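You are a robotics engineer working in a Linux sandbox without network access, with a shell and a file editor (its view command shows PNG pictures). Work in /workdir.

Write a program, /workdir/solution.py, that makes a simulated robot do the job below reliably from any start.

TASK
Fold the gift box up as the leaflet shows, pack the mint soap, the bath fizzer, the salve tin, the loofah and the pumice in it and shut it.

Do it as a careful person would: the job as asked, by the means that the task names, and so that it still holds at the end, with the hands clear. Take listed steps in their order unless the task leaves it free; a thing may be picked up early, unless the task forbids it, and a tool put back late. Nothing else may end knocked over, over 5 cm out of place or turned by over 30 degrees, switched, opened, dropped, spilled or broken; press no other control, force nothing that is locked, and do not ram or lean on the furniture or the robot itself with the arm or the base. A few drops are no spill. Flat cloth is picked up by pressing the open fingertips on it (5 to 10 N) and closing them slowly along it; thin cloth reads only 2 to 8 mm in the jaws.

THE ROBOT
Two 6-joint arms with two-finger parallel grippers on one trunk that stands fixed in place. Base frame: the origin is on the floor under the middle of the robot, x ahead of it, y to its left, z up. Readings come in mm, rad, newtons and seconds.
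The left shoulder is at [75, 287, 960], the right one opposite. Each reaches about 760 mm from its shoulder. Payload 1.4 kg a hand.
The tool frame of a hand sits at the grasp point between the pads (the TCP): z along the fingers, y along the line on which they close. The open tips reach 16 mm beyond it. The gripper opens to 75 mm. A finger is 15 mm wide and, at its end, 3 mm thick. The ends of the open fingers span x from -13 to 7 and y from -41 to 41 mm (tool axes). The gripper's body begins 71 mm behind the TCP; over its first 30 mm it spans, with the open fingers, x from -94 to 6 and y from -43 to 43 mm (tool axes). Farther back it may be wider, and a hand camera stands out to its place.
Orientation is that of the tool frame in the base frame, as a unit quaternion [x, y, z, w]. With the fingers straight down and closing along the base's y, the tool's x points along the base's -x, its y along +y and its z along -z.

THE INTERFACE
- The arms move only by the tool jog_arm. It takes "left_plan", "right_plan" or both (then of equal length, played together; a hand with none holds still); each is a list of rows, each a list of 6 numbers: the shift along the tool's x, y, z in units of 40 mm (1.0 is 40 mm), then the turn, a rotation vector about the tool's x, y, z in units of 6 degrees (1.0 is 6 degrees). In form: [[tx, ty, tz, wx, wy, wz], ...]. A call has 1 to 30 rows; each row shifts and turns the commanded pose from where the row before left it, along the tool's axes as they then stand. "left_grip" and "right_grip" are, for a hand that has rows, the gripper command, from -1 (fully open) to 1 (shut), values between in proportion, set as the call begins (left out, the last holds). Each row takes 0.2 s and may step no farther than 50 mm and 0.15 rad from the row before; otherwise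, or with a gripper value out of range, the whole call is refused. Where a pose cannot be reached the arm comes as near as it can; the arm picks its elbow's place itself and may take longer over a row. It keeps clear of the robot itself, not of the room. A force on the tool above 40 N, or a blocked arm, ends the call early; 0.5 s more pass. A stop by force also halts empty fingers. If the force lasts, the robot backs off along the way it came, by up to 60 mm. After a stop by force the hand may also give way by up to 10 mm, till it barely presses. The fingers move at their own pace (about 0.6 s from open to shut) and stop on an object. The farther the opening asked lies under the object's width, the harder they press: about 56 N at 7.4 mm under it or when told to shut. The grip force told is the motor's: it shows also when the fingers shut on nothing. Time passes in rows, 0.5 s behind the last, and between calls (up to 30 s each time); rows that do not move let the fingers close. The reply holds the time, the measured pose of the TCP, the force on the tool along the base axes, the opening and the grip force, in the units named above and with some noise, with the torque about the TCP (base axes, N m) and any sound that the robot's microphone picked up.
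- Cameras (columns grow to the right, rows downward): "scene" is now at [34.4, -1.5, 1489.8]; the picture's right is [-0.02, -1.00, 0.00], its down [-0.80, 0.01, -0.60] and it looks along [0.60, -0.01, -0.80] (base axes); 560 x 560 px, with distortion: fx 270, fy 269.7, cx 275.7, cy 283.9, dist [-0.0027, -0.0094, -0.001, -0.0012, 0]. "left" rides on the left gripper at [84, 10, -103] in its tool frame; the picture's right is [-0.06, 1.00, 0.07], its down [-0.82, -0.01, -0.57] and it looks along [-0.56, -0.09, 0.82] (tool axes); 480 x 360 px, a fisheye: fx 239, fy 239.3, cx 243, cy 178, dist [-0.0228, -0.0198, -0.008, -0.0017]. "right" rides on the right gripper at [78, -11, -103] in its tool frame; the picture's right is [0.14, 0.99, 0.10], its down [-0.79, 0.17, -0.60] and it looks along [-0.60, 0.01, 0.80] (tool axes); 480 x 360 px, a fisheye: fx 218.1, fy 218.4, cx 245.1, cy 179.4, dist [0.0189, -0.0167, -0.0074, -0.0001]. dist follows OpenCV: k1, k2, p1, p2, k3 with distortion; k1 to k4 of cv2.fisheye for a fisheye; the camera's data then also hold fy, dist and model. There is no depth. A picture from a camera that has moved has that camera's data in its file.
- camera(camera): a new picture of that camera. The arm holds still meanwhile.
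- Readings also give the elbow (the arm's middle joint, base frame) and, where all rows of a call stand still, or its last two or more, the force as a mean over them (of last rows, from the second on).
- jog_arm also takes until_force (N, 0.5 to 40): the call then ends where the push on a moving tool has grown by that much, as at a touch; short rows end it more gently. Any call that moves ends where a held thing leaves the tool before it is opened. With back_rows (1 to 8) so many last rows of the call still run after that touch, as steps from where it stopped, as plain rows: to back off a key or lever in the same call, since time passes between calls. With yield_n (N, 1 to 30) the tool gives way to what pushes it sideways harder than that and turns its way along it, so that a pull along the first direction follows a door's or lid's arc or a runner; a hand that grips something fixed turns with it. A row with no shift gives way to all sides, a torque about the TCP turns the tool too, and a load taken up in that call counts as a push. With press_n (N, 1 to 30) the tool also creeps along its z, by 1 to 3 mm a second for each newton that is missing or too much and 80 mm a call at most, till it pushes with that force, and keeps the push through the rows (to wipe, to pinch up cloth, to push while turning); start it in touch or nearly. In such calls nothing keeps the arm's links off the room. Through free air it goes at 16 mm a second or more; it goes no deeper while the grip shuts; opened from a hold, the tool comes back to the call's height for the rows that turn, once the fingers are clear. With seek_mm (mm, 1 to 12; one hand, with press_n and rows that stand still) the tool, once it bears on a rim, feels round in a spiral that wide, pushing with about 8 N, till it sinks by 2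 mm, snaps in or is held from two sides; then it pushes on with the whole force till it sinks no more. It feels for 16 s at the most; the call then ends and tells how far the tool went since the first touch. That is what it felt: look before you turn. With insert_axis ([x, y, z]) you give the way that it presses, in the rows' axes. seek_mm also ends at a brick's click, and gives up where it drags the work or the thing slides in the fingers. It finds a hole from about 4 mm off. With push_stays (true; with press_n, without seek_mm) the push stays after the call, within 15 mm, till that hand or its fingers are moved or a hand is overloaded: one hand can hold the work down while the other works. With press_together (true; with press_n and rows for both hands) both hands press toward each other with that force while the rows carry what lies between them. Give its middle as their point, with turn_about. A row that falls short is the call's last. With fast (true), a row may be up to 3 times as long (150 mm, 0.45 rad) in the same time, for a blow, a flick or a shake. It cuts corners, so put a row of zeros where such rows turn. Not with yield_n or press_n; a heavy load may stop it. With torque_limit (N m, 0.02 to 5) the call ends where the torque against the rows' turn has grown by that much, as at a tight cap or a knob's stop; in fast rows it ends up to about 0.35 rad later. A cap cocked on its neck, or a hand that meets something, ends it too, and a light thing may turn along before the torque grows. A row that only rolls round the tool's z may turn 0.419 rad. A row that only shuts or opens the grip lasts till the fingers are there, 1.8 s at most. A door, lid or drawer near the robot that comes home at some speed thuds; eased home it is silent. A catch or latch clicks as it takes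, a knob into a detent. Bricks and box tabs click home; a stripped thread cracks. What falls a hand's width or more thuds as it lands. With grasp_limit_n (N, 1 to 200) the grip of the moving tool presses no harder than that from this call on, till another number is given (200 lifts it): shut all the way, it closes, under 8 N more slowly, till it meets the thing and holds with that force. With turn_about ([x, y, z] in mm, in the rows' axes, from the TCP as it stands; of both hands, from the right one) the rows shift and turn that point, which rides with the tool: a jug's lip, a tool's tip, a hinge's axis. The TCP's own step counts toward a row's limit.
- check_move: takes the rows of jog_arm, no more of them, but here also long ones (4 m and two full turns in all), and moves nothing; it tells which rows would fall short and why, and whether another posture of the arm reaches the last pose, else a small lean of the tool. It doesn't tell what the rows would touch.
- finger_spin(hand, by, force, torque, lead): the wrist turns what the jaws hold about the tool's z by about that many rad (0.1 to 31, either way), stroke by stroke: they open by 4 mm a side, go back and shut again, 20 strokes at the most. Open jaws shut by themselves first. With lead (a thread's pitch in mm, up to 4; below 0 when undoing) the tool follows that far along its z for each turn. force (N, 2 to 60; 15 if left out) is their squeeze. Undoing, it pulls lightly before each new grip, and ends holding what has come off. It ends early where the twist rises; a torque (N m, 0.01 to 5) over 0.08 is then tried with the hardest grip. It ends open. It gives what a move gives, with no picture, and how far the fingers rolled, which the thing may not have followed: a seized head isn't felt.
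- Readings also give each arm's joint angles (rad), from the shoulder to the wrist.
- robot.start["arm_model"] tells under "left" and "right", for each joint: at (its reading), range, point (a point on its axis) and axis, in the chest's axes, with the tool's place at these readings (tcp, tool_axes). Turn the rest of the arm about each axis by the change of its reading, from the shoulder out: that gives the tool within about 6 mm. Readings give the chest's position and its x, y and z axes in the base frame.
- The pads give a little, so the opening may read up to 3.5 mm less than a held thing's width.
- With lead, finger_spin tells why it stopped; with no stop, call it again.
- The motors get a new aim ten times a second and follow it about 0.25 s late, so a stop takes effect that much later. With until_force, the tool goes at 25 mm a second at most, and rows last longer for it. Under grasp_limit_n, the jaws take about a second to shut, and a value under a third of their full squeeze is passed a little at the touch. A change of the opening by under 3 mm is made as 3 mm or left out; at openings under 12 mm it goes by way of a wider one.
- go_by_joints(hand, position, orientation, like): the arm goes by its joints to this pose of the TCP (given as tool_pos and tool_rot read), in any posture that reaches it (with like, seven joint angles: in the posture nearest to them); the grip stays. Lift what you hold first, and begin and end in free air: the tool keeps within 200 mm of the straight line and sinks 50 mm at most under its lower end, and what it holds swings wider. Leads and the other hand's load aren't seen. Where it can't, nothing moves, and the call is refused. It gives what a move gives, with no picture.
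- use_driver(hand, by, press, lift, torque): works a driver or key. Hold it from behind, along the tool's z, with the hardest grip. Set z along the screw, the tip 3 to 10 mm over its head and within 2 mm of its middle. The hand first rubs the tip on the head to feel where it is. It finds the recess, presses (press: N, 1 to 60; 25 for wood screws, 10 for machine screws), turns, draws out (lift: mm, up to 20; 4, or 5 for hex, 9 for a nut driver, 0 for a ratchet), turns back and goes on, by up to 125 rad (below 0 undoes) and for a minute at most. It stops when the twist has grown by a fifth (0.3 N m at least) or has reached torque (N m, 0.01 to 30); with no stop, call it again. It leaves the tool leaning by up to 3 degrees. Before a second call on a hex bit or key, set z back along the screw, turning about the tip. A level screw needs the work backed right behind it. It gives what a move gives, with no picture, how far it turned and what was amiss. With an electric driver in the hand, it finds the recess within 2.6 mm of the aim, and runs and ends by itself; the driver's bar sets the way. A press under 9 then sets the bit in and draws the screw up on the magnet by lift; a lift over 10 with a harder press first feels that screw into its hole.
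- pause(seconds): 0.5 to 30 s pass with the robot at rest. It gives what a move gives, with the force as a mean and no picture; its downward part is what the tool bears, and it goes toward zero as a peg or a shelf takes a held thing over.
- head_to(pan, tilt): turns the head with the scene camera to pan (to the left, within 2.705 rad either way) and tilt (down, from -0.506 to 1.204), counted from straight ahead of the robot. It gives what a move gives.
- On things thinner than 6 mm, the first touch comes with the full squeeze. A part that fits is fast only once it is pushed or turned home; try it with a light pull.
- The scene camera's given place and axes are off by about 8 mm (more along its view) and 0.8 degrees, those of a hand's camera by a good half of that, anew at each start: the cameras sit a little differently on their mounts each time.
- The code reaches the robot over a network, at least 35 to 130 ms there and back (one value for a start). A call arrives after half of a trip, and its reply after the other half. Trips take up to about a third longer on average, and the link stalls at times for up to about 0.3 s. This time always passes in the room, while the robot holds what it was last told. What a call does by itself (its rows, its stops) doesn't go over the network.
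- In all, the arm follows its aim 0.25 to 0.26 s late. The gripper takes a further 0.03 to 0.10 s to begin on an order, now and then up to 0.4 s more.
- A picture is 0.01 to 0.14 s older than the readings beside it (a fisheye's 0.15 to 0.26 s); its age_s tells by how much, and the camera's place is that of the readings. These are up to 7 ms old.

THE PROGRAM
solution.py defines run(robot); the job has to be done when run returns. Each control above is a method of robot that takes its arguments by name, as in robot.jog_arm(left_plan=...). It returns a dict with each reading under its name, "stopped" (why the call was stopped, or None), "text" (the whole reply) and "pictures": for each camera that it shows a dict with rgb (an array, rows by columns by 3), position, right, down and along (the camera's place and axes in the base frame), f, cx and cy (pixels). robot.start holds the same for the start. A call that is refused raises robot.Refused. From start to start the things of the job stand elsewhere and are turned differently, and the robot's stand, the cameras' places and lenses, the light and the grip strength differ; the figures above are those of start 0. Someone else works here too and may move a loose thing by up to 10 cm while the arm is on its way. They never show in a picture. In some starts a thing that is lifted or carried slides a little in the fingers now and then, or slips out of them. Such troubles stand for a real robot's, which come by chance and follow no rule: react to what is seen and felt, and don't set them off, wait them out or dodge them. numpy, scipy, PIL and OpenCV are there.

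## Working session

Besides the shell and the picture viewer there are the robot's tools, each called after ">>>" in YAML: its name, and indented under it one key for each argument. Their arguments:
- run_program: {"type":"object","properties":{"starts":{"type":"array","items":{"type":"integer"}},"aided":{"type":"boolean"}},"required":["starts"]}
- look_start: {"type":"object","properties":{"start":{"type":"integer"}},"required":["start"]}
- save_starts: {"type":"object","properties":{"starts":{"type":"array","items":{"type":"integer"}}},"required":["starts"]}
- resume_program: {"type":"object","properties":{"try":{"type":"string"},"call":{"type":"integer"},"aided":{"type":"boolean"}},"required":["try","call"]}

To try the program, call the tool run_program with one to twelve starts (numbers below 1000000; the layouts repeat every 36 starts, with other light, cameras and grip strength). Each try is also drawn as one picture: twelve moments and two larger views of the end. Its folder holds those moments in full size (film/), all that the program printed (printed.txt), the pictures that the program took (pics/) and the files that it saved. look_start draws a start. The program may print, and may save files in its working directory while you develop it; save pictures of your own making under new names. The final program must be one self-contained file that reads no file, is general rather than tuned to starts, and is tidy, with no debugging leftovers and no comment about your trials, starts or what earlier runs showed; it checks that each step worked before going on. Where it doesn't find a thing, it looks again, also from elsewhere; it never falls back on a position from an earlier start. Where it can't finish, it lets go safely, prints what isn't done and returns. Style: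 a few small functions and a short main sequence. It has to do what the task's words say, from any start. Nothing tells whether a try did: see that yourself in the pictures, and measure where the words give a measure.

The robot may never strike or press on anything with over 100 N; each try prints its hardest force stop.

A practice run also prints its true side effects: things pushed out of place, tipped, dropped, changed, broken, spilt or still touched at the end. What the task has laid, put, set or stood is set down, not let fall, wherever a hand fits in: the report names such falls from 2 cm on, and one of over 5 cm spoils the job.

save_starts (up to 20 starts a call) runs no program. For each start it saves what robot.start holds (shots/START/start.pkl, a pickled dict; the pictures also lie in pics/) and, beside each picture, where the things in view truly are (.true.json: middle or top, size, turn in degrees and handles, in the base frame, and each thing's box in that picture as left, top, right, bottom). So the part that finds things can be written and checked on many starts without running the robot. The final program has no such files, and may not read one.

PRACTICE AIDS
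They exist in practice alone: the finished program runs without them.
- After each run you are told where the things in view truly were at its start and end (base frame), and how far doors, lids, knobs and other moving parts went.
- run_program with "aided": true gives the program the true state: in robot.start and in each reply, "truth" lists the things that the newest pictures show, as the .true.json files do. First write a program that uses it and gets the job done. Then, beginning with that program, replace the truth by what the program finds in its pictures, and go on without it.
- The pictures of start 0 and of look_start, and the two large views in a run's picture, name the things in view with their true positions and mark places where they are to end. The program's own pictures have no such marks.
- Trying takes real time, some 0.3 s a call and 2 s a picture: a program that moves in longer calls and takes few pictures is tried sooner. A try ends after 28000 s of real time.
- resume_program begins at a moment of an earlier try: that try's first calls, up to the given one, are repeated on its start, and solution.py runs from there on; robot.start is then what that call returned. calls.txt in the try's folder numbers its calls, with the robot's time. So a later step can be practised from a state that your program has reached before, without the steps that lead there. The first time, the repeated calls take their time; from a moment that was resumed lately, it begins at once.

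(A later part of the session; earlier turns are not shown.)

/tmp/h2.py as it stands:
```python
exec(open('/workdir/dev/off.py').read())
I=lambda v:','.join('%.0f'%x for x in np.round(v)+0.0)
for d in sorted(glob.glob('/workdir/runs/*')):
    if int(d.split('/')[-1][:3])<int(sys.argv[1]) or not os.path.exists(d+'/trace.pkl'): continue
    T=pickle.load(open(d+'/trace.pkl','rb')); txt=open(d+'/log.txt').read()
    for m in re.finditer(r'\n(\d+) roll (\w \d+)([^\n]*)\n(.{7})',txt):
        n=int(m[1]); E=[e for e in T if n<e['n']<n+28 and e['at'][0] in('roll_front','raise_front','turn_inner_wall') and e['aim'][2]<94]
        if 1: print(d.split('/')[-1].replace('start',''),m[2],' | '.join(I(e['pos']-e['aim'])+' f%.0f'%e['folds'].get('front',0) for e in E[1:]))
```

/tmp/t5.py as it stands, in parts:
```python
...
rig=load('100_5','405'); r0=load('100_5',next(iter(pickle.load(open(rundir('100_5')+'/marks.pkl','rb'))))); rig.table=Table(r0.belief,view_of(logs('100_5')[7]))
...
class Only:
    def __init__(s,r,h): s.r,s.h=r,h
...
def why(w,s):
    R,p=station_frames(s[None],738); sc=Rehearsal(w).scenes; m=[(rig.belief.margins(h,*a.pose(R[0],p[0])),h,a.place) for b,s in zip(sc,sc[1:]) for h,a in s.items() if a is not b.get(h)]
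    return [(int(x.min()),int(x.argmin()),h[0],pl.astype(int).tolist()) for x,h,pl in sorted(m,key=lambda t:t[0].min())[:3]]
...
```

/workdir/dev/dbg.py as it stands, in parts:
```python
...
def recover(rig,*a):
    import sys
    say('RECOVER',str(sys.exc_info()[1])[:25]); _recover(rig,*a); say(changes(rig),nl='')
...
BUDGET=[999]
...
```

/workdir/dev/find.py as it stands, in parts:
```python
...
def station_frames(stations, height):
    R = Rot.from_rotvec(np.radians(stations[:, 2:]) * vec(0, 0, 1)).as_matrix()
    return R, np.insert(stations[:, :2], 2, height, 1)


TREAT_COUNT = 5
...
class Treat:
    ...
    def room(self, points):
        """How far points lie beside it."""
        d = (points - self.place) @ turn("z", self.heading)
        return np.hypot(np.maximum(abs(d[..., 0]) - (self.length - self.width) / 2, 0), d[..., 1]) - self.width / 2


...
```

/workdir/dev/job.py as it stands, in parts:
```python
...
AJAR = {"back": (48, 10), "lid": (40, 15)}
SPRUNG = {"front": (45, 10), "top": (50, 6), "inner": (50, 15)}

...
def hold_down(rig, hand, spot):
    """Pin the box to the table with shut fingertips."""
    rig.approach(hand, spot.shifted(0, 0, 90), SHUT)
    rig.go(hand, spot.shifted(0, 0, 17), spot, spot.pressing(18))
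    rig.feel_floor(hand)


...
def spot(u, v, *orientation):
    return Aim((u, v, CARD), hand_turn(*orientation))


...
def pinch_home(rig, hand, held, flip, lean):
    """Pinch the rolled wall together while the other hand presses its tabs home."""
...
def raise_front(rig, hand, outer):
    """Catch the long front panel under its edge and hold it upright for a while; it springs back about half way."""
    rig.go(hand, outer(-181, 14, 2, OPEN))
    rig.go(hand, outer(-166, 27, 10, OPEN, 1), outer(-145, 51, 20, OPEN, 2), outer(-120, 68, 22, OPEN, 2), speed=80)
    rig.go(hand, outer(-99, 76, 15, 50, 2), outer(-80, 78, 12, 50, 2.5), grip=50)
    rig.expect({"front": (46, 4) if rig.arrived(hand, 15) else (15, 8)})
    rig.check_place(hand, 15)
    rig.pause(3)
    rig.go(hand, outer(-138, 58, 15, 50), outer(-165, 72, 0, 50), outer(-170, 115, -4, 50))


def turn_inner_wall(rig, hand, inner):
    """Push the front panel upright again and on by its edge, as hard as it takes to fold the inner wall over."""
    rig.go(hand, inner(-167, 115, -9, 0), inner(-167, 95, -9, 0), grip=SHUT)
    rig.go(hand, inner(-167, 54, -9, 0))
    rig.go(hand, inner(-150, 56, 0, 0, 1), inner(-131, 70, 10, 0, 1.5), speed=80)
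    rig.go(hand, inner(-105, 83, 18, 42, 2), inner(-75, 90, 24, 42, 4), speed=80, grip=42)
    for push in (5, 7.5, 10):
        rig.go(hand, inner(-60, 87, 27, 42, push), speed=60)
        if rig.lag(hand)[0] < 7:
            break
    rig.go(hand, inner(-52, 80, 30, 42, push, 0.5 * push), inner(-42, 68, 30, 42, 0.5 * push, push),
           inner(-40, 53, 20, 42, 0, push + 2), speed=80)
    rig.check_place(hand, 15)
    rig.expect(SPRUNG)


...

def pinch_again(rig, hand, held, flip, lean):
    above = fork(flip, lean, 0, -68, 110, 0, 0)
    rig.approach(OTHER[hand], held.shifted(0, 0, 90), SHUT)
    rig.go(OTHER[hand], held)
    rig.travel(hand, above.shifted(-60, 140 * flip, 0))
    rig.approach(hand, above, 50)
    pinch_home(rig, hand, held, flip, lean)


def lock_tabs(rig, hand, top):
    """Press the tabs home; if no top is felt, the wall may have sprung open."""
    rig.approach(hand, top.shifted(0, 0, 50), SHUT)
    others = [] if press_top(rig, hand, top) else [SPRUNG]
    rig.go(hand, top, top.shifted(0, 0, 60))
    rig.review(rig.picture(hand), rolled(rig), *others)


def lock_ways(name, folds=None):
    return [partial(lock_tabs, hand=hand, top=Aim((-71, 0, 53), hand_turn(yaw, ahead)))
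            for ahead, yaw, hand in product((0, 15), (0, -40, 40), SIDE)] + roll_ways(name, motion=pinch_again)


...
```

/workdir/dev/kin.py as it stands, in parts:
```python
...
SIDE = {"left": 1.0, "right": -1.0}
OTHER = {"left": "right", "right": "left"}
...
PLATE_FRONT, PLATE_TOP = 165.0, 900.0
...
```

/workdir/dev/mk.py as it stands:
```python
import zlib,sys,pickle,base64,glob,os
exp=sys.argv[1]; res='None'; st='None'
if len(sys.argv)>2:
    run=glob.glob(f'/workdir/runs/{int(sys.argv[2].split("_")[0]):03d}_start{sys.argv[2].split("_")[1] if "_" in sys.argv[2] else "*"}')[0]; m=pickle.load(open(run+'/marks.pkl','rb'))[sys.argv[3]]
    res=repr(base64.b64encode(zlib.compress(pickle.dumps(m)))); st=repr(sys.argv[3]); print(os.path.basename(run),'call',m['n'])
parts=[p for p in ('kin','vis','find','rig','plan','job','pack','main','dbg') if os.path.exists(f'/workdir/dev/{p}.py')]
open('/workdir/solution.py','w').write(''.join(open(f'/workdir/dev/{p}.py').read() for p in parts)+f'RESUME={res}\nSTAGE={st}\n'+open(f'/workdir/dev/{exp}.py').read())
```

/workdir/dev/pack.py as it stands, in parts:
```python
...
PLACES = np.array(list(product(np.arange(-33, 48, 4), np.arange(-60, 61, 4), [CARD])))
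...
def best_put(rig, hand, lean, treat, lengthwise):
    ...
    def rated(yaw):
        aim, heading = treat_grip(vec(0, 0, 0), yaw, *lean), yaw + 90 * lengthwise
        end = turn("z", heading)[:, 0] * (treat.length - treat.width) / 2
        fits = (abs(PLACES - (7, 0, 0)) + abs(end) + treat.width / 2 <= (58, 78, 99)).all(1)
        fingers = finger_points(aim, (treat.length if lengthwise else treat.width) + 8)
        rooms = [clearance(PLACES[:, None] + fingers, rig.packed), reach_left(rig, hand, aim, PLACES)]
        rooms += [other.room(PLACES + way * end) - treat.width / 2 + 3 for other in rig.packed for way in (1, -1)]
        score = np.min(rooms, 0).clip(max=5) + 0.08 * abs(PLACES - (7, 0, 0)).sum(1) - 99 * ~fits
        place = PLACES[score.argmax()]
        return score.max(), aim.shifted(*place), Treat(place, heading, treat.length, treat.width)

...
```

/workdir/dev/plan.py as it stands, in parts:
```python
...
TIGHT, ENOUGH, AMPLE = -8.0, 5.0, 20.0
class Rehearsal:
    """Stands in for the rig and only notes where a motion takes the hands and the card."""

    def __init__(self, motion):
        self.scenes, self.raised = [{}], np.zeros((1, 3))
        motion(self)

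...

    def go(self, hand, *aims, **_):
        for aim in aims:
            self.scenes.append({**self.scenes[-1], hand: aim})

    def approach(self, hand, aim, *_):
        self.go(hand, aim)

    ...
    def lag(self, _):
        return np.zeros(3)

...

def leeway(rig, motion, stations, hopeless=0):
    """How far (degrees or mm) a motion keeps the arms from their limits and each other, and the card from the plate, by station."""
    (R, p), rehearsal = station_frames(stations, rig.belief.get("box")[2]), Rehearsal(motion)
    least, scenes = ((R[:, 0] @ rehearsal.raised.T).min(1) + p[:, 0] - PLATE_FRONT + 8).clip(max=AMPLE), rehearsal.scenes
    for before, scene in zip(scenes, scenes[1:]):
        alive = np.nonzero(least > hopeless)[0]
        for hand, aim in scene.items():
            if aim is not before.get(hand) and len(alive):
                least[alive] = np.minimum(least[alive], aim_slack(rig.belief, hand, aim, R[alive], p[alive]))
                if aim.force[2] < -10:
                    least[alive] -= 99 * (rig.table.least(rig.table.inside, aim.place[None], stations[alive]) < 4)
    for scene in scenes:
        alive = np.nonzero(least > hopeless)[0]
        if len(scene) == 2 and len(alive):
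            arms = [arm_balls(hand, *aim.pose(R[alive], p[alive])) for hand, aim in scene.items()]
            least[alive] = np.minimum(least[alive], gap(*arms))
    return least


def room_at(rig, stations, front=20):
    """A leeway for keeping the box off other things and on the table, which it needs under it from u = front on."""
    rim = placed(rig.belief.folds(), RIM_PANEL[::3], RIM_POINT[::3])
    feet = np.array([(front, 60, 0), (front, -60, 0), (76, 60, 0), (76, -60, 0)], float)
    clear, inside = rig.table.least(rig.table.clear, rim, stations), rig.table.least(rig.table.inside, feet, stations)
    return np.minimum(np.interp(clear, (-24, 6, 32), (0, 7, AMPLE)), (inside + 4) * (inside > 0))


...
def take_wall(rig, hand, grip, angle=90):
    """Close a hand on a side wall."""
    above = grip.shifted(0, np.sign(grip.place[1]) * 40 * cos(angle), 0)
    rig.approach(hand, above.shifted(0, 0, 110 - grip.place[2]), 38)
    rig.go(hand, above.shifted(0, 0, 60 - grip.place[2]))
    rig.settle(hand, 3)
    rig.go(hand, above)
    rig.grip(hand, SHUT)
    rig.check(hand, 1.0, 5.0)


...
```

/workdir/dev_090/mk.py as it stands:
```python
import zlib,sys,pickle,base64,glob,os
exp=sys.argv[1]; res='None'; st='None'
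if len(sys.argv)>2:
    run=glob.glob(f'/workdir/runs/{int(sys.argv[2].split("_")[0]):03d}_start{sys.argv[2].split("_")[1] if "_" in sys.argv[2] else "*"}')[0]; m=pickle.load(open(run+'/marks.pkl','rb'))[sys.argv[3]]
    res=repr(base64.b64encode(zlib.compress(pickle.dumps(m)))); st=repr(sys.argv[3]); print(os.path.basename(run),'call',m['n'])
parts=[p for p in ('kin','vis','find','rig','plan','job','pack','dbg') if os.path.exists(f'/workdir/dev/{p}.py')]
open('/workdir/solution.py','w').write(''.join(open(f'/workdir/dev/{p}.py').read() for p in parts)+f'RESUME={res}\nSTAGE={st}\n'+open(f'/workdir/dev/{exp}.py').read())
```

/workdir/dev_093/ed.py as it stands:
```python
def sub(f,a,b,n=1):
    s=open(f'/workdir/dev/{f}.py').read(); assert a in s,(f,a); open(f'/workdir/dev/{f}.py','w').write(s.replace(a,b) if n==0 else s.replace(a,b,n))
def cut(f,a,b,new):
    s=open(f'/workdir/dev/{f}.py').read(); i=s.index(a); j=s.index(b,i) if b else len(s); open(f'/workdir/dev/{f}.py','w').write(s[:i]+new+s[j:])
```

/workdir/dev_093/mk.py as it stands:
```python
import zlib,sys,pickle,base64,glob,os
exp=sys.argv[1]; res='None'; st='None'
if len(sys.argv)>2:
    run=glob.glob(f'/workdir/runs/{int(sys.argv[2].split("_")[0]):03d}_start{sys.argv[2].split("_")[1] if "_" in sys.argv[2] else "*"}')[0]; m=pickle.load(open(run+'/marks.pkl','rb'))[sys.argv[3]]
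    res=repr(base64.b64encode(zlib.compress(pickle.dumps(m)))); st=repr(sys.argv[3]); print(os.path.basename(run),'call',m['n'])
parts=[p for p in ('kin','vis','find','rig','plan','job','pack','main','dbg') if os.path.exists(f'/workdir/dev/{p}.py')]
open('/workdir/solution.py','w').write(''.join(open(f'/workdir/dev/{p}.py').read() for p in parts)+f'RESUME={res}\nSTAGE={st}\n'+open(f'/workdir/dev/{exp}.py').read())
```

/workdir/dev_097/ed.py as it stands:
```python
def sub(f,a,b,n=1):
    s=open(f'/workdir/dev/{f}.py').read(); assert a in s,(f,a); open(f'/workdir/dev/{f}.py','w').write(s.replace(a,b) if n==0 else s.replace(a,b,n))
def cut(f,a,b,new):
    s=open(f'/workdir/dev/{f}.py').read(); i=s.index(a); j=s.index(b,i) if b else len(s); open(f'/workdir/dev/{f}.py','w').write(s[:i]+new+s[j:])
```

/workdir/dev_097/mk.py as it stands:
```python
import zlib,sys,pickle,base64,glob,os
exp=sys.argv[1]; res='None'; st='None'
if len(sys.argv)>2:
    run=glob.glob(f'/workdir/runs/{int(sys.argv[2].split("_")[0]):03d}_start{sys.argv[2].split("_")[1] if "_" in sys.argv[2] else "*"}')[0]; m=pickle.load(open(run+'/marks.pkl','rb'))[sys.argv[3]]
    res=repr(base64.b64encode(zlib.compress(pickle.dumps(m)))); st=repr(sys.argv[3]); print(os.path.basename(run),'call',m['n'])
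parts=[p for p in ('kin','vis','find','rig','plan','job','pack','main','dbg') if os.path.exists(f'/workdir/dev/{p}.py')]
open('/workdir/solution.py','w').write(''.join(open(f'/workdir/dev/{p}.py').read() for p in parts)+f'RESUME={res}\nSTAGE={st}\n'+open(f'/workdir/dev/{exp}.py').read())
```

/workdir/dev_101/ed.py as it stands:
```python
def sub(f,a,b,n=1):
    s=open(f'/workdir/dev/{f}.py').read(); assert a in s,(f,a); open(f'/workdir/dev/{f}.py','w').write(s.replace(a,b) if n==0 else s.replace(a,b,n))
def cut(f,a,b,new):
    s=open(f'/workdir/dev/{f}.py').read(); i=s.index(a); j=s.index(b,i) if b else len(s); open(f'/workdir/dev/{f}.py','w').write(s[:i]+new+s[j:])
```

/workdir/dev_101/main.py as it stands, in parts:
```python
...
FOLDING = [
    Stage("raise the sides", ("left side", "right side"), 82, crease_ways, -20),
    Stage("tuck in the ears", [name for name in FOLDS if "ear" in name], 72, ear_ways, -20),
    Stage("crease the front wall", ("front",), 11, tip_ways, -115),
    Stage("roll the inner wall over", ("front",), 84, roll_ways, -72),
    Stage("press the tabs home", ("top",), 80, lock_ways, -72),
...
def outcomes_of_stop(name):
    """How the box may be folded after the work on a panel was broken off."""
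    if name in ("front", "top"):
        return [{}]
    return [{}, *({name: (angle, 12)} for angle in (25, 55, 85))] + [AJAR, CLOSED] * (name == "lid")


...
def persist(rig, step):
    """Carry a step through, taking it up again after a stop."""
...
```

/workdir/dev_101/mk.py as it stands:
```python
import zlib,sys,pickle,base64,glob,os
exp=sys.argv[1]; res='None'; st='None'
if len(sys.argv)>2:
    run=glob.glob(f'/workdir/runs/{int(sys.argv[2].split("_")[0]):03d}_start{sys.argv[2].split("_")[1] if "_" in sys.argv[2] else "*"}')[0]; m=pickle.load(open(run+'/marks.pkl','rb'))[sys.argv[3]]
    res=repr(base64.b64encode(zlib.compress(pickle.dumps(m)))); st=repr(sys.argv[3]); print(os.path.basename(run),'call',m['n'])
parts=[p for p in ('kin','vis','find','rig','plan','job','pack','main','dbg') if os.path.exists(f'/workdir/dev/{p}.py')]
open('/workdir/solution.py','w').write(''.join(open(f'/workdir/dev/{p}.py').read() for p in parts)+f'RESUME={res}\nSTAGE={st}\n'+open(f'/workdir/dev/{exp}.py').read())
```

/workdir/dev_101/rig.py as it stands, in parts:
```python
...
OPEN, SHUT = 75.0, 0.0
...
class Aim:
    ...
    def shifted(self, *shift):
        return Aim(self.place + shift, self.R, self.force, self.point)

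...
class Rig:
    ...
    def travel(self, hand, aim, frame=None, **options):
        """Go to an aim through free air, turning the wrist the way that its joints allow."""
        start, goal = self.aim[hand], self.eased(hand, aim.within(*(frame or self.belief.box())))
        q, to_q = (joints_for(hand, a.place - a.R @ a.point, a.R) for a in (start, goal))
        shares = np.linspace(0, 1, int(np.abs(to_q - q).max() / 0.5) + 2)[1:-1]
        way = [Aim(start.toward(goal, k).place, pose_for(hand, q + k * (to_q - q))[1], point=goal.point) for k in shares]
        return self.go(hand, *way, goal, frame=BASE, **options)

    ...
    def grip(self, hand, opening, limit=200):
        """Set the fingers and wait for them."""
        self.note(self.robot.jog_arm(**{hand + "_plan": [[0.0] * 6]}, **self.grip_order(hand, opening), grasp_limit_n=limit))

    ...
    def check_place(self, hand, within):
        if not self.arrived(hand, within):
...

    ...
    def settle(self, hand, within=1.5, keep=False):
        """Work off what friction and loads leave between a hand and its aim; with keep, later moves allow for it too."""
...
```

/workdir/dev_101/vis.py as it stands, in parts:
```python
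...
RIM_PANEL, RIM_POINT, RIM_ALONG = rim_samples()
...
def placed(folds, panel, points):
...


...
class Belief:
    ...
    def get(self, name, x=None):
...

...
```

```bash
cd /workdir && python3 - <<'E'
exec(open('/workdir/dev/ed.py').read())
cut('plan','    def __init__(self, motion):','    def go(self','''    def __init__(self, motion, folds):
        self.scenes, self.shapes = [{}], [folds]
        motion(self)

    def expect(self, folds):
        self.shapes.append({**self.shapes[0], **{name: angle for name, (angle, _) in folds.items()}})

    def review(self, _, folds, *others):
        self.expect(folds)

''')
cut('plan','def leeway(','    for before, scene','''def card_off_plate(folds, stations):
    """How far the card's raised parts keep from the robot's plate, under which they would catch, at each station."""
    rim, (R, p) = placed(folds, RIM_PANEL[::3], RIM_POINT[::3]), station_frames(stations, 0)
    return (R[:, 0] @ rim[rim[:, 2] > 40].T).min(1, initial=0) + p[:, 0] - PLATE_FRONT + 6


def leeway(rig, motion, stations, hopeless=0):
    """How far (degrees or mm) the arms keep from their limits and from each other in a motion, at each station."""
    (R, p), rehearsal = station_frames(stations, rig.belief.get("box")[2]), Rehearsal(motion, rig.belief.folds())
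    least, scenes = np.full(len(stations), AMPLE), rehearsal.scenes
    for folds in rehearsal.shapes[1:]:
        least = np.minimum(least, card_off_plate(folds, stations))
''')
sub('plan','''    return np.minimum(np.interp(clear, (-24, 6, 32), (0, 7, AMPLE)), (inside + 4) * (inside > 0))''','''    plate = np.interp(card_off_plate(rig.belief.folds(), stations), (-20, 0, 13), (0, 7, AMPLE))
    return np.min([np.interp(clear, (-24, 6, 32), (0, 7, AMPLE)), (inside + 4) * (inside > 0), plate], 0)''')
sub('plan','''    rig.settle(hand, 3)
    rig.go(hand, above)
''','''    rig.settle(hand, 3)
    rig.go(hand, above.shifted(0, 0, 12), above)
''')
sub('job','outer(-181, 14, 2, OPEN))','outer(-186, 10, 2, OPEN))')
sub('job','rig.go(hand, outer(-166, 27, 10, OPEN, 1),','rig.go(hand, outer(-174, 14, 6, OPEN), outer(-166, 27, 10, OPEN, 1),')
cut('job','def turn_inner_wall','def pinch_again','''def turn_inner_wall(rig, hand, inner, highest):
    """Push the front panel upright again and on by its edge, as hard as it takes to fold the inner wall over."""
    def at(u, w, *rest):
        return inner(u, min(w, highest), *rest)

    rig.go(hand, inner(-167, 115, -9, 0), inner(-167, 95, -9, 0), grip=SHUT)
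    rig.go(hand, at(-167, 54, -9, 0))
    rig.go(hand, at(-150, 56, 0, 0, 1), at(-131, 70, 10, 0, 1.5), speed=80)
    rig.go(hand, at(-105, 83, 18, 42, 2), at(-75, 90, 24, 42, 4), speed=80, grip=42)
    for push in (5, 7.5, 10):
        rig.go(hand, at(-60, 87, 27, 42, push), speed=60)
        if rig.lag(hand)[0] < 7:
            rig.expect(SPRUNG)
            break
    back = np.minimum(rig.lag(hand) + 2, 0)
    rig.go(hand, at(-53, 79, 30, 42, push, 0.5 * push).shifted(*back), at(-43, 67, 30, 42, 0.5 * push, push).shifted(*back),
           at(-40, 53, 20, 42, 0, push + 2), speed=80)
    rig.check_place(hand, 15)


def roll_front(rig, hand, held, flip, lean, folds):
    """Raise the front wall, roll the inner wall over the ears and lock it."""
    outer, inner = (partial(fork, flip, lean, finger) for finger in (-1, 1))
    hold_down(rig, OTHER[hand], held)
    rig.travel(hand, outer(-150, 110, 0, OPEN).shifted(0, 140 * flip, 0), grip=OPEN)
    rig.expect({"front": (max(folds["front"], 28), 12)})
    rig.approach(hand, outer(-186, 110, 0, OPEN))
    if folds["front"] < 34:
        raise_front(rig, hand, outer)
    turn_inner_wall(rig, hand, inner, np.interp(folds["top"], (15, 40), (90, 64)))
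    rig.go(hand, outer(-82, 30, 8, 42, 0, 8), outer(-81, 18, 3, 42, 0, 6), speed=80)
    rig.expect({"inner": (40, 20)})
    rig.grip(hand, 27)
    rig.go(hand, outer(-80, 8, 0, 27, 1, 6))
    pinch_home(rig, hand, held, flip, lean)


def forking_ways(motion, **details):
    return [partial(motion, hand=hand, flip=flip, lean=lean, held=spot(25, -10 * flip, yaw * flip, ahead, 34 * flip), **details)
            for lean in (10, 20, 27, 33) for hand, flip in SIDE.items() for yaw, ahead in ((10, 10), (45, -10), (105, 20))]


def roll_ways(name, folds=None):
    return forking_ways(roll_front, folds=folds or {"front": 20, "top": 0})


''')
sub('job','roll_ways(name, motion=pinch_again)','forking_ways(pinch_again)')
sub('job','SPRUNG = {"front": (45, 10), "top": (50, 6), "inner": (50, 15)}','SPRUNG = {"front": (50, 8), "top": (48, 10), "inner": (15, 20)}\nFLAT = {"front": (18, 10), "top": (0, 3), "inner": (0, 3)}')
sub('job','else [SPRUNG]','else [{**SPRUNG, "inner": (50, 15)}]')
sub('main','        return [{}]\n','        return [{}, FLAT]\n')
sub('main','("front",), 11, tip_ways','("front",), 14, tip_ways')
sub('pack','''        score = np.min(rooms, 0).clip(max=5) + 0.08 * abs(PLACES - (7, 0, 0)).sum(1) - 99 * ~fits
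''','''        room, last = np.min(rooms, 0), len(rig.packed) == TREAT_COUNT - 1
        score = room.clip(max=5) + (0.5 * room.clip(0, 16) if last else 0.08 * abs(PLACES - (7, 0, 0)).sum(1)) - 99 * ~fits
''')
E
sed -i 's/Rehearsal(w)/Rehearsal(w,rig.belief.folds())/' /tmp/t5.py
cat > dev/e2.py <<'E'
def main(rig):
    VERB[0]=0; DES[0]=80; BUDGET[0]=3
    rig.expect(SPRUNG); recover(rig,outcomes_of_stop('front'))
    for stage in FOLDING[:5]: persist(rig,partial(fold,stage=stage))
E
python3 dev/mk.py e2 103_41 517; (OMP_NUM_THREADS=1 nohup python3 dev/dry.py > /tmp/dry.out 2>&1 &)
```

```text
103_start41 call 517
```

>>> resume_program:
  try: "103_start41"
  call: 517
  aided: true

```text
start 41: the program ran to its end; ended at 922 s after 77 calls; force stops 2, the hardest at 49 N; side effects: none; picture: runs/104_start41/film.png
truly, at the start (base frame, mm): gift box middle [275.0, 277.0, 739.0], turned -4.0 degrees; mint soap middle [224.0, -80.0, 756.0], turned 29.0 degrees; gift box inside top [275.0, 279.0, 740.0], turned -4.0 degrees; bath fizzer middle [299.0, -80.0, 757.0], turned 23.0 degrees; salve tin middle [287.0, -11.0, 756.0], turned -37.0 degrees; loofah middle [221.0, -18.0, 759.0]; pumice middle [358.0, -37.0, 757.0], turned 7.0 degrees; treats board middle [290.0, -31.0, 742.0], turned 94.0 degrees; gift box inner wall middle [265.0, 121.0, 739.0], turned to -0.0 degrees (shut 90.0, open 0.0); gift box front wall middle [269.0, 176.0, 739.0], turned to -0.0 degrees (shut 90.0, open 0.0); gift box back wall middle [281.0, 378.0, 739.0], turned to -0.0 degrees (shut 90.0, open 0.0); gift box right side middle [396.0, 270.0, 739.0], turned to 0.0 degrees (shut 90.0, open 0.0); gift box wall top middle [267.0, 148.0, 739.0], turned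 to -0.0 degrees (shut 90.0, open 0.0); gift box left side middle [154.0, 285.0, 739.0], turned to 0.0 degrees (shut 90.0, open 0.0); gift box right front ear middle [389.0, 167.0, 739.0], turned to -0.0 degrees (shut 90.0, open 0.0); gift box right back ear middle [402.0, 370.0, 739.0], turned to 0.0 degrees (shut 90.0, open 0.0)
truly, at the end (base frame, mm): gift box middle [343.0, 200.0, 739.0], turned -40.0 degrees; mint soap middle [224.0, -81.0, 756.0], turned 29.0 degrees; gift box inside top [344.0, 201.0, 740.0], turned -40.0 degrees; bath fizzer middle [299.0, -81.0, 757.0], turned 23.0 degrees; salve tin middle [287.0, -11.0, 756.0], turned -37.0 degrees; loofah middle [221.0, -18.0, 759.0]; pumice middle [358.0, -37.0, 757.0], turned 7.0 degrees; gift box left lid wing middle [388.0, 424.0, 739.0], turned to 0.1 degrees (shut 90.0, open 0.0); gift box left back ear middle [338.0, 301.0, 763.0], turned to 87.6 degrees (shut 90.0, open 0.0); gift box left side middle [269.0, 262.0, 763.0], turned to 90.0 degrees (shut 90.0, open 0.0); gift box lid middle [470.0, 351.0, 739.0], turned to 0.0 degrees (shut 90.0, open 0.0); gift box lid flap middle [529.0, 421.0, 739.0], turned to 0.0 degrees (shut 90.0, open 0.0); gift box back wall middle [408.0, 277.0, 739.0], turned to -0.0 degrees (shut 90.0, open 0.0); gift box left front ear middle [243.0, 186.0, 763.0], turned to 86.7 degrees (shut 90.0, open 0.0); gift box right back ear middle [443.0, 211.0, 763.0], turned to 91.0 degrees (shut 90.0, open 0.0)
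truly, parts that move: gift box inner wall turns from 90 (shut) to 0 (open) degrees: -0 at the start, -0 to 13.1 on the way, 1.4 at the end; gift box front wall turns from 90 (shut) to 0 (open) degrees: -0 at the start, -0.9 to 90.8 on the way, 42.7 at the end; gift box back wall turns from 90 (shut) to 0 (open) degrees: -0 at the start, -1.5 to 1.2 on the way, -0 at the end; gift box right side turns from 90 (shut) to 0 (open) degrees: 0 at the start, 0 to 151.7 on the way, 90.1 at the end; gift box wall top turns from 90 (shut) to 0 (open) degrees: -0 at the start, -0.1 to 97 on the way, 56.6 at the end; gift box left side turns from 90 (shut) to 0 (open) degrees: 0 at the start, 0 to 151.7 on the way, 90 at the end; gift box right front ear turns from 90 (shut) to 0 (open) degrees: -0 at the start, -42.6 to 155.5 on the way, 88.5 at the end; gift box right back ear turns from 90 (shut) to 0 (open) degrees: 0 at the start, -43 to 161.5 on the way, 91 at the end
```

```bash
cd /workdir && dev/L 1 v; python3 /tmp/h2.py 104; for i in $(seq 55); do pgrep -f dev/dry.py >/dev/null && [ ! -s /tmp/dry.out ] && sleep 10; done; cat /tmp/dry.out
```

```text
##### 104_start41 
RECOVER None front=51 top=41 inner=2/17 ls=90 lfe=87 lbe=88/95 rs=89/93 rfe=88/96 rbe=91/102 
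520 roll R 20 
RECOVER something is in the way top=54/37 inner=2/27 
545 roll R 27 
RECOVER something is in the way front=41 inner=1/23 
570 roll R 20 
RECOVER something is in the way top=57/42 
END budget 
104_41 R 20 12,0,3 f51 | 20,0,19 f84 | 26,0,27 f83 | 16,0,17 f87
104_41 R 27 12,0,2 f52 | 24,0,21 f77 | 27,-1,28 f80 | 11,-1,19 f77
104_41 R 20 13,0,3 f41 | 25,1,23 f76 | 28,3,30 f80 | 13,0,18 f78
carries [7, 6, 4, 5, 5, 8, 6, 6, 5, 7, 6, 6, 6, 6, 5, 5, 6, 5, 5, 5, 4, 5, 7, 7, 6, 8, 3, 6, 5, 6, 5, 8, 8, 5, 8, 6] time 52
```

```bash
cd /workdir && python3 - <<'E'
exec(open('/workdir/dev/ed.py').read())
cut('job','def turn_inner_wall','    rig.go(hand, inner(-167, 115','''def turn_inner_wall(rig, hand, inner, bent):
    """Push the front panel upright again and on by its edge, as hard as it takes to fold the inner wall over.

    A panel that is bent already is met lower down and more gently.
    """
    def at(u, w, tilt, opening, push=0, press=0):
        return inner(u, min(w, 63) if bent else w, tilt, opening, push * (0.45 if bent else 1), press)

''')
sub('job','np.interp(folds["top"], (15, 40), (90, 64)))','folds["top"] > 25)')
E
python3 dev/mk.py e2 103_41 517
```

```text
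103_start41 call 517
```

>>> resume_program:
  try: "103_start41"
  call: 517
  aided: true

```text
start 41: the program ran to its end; ended at 858 s after 45 calls; force stops 0; side effects: none; picture: runs/105_start41/film.png
truly, at the start (base frame, mm): gift box middle [275.0, 277.0, 739.0], turned -4.0 degrees; mint soap middle [224.0, -80.0, 756.0], turned 29.0 degrees; gift box inside top [275.0, 279.0, 740.0], turned -4.0 degrees; bath fizzer middle [299.0, -80.0, 757.0], turned 23.0 degrees; salve tin middle [287.0, -11.0, 756.0], turned -37.0 degrees; loofah middle [221.0, -18.0, 759.0]; pumice middle [358.0, -37.0, 757.0], turned 7.0 degrees; treats board middle [290.0, -31.0, 742.0], turned 94.0 degrees; gift box inner wall middle [265.0, 121.0, 739.0], turned to -0.0 degrees (shut 90.0, open 0.0); gift box front wall middle [269.0, 176.0, 739.0], turned to -0.0 degrees (shut 90.0, open 0.0); gift box back wall middle [281.0, 378.0, 739.0], turned to -0.0 degrees (shut 90.0, open 0.0); gift box right side middle [396.0, 270.0, 739.0], turned to 0.0 degrees (shut 90.0, open 0.0); gift box wall top middle [267.0, 148.0, 739.0], turned to -0.0 degrees (shut 90.0, open 0.0); gift box left side middle [154.0, 285.0, 739.0], turned to 0.0 degrees (shut 90.0, open 0.0); gift box right front ear middle [389.0, 167.0, 739.0], turned to -0.0 degrees (shut 90.0, open 0.0); gift box right back ear middle [402.0, 370.0, 739.0], turned to 0.0 degrees (shut 90.0, open 0.0)
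truly, at the end (base frame, mm): gift box middle [348.0, 204.0, 739.0], turned -40.0 degrees; mint soap middle [224.0, -81.0, 756.0], turned 29.0 degrees; gift box inside top [349.0, 205.0, 740.0], turned -40.0 degrees; bath fizzer middle [299.0, -81.0, 757.0], turned 23.0 degrees; salve tin middle [287.0, -11.0, 756.0], turned -37.0 degrees; loofah middle [221.0, -18.0, 759.0]; pumice middle [358.0, -37.0, 757.0], turned 7.0 degrees; gift box left lid wing middle [393.0, 428.0, 739.0], turned to 0.1 degrees (shut 90.0, open 0.0); gift box left back ear middle [344.0, 305.0, 763.0], turned to 87.6 degrees (shut 90.0, open 0.0); gift box left side middle [275.0, 266.0, 764.0], turned to 90.0 degrees (shut 90.0, open 0.0); gift box lid middle [476.0, 354.0, 739.0], turned to 0.1 degrees (shut 90.0, open 0.0); gift box lid flap middle [535.0, 424.0, 739.0], turned to 0.0 degrees (shut 90.0, open 0.0); gift box back wall middle [414.0, 281.0, 739.0], turned to -0.1 degrees (shut 90.0, open 0.0); gift box right back ear middle [448.0, 215.0, 763.0], turned to 91.0 degrees (shut 90.0, open 0.0); gift box wall top middle [301.0, 148.0, 788.0], turned to 80.5 degrees (shut 90.0, open 0.0)
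truly, parts that move: gift box inner wall turns from 90 (shut) to 0 (open) degrees: -0 at the start, -0 to 108.9 on the way, 98.6 at the end; gift box front wall turns from 90 (shut) to 0 (open) degrees: -0 at the start, -0 to 90.5 on the way, 89.5 at the end; gift box back wall turns from 90 (shut) to 0 (open) degrees: -0 at the start, -0.1 to -0 on the way, -0.1 at the end; gift box right side turns from 90 (shut) to 0 (open) degrees: 0 at the start, 0 to 90 on the way, 90 at the end; gift box wall top turns from 90 (shut) to 0 (open) degrees: -0 at the start, -0 to 98.1 on the way, 80.5 at the end; gift box left side turns from 90 (shut) to 0 (open) degrees: 0 at the start, 0 to 90 on the way, 90 at the end; gift box right front ear turns from 90 (shut) to 0 (open) degrees: -0 at the start, -0 to 90 on the way, 89.6 at the end; gift box right back ear turns from 90 (shut) to 0 (open) degrees: 0 at the start, 0 to 91 on the way, 91 at the end
```

```bash
cd /workdir && dev/L 1 v; python3 /tmp/h2.py 105; dev/T 103_41 34-41 86-92 242-249;  dev/T 103_30 462-467
```

```text
##### 105_start41 
RECOVER None front=51 top=41/37 inner=2/17 ls=90 lfe=87 lbe=88/95 rs=89/93 rfe=88/96 rbe=91/102 
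520 roll R 20 ~~ 548 click, click > front=90 top=80 inner=99 lfe=90 rs=90 rfe=90 
34 l 0,-85,3 d 0,0,-3 F -1,0,20 w75  [-1 -1 -1] -0.2
35 l 0,-85,3 d 0,0,-2 F -1,1,21 w68  [ 0 -1 -1] -0.1
36 l 0,-73,3 d 0,5,-4 F -1,-6,16 w49 rs=13 [ 0 0 -1] -0.1
37 l 0,-73,3 d 0,-4,1 F 0,-1,9 w74  
38 l 0,-73,73 d 2,1,-2 F -1,0,-2 w75  
41 l 280,44,202 d -1,-1,0 F -4,4,-3 w75  
86 l 0,-92,35 d 0,0,0 F 0,0,1 w75  [-1 0 -1] 0.2
87 l 0,-92,10 d 1,-1,1 F 1,1,0 w56  
88 l 0,-92,5 d -1,-11,8 F 1,-2,11 w19 rs=31 [ 1 17 -1] -0.8
92 l 0,-79,149 d -1,4,-5 F 0,1,-4 w28 rs=40 [ 3 20 -1] -1.8
242 l 0,92,34 d -1,2,2 F 0,2,2 w75  [-1 1 0] -0.1
243 l 0,92,34 d 0,-1,0 F -1,-2,0 w75  
244 l 0,92,10 d 0,-1,1 F 0,-2,0 w56  
245 l 0,92,5 d 2,12,7 F 1,3,13 w20 ls=29 [ 2 -17 0] 2.9
249 l 1,69,145 d -3,0,-8 F 1,0,-2 w22 ls=56 [ -2 -21 0] 3.9
462 l 205,87,41 d -1,1,-4 F -7,-1,-1 w75  [-2 -4 1] 0.2
463 l 205,87,41 d 0,0,-2 F -1,0,0 w75  
464 l 205,87,41 d 0,-1,0 F -4,0,-1 w75  
465 l 205,87,10 d 0,1,2 F 0,1,2 w56  
```

```bash
cd /workdir && python3 dev/mk.py e1
```

```text
(no output)
```

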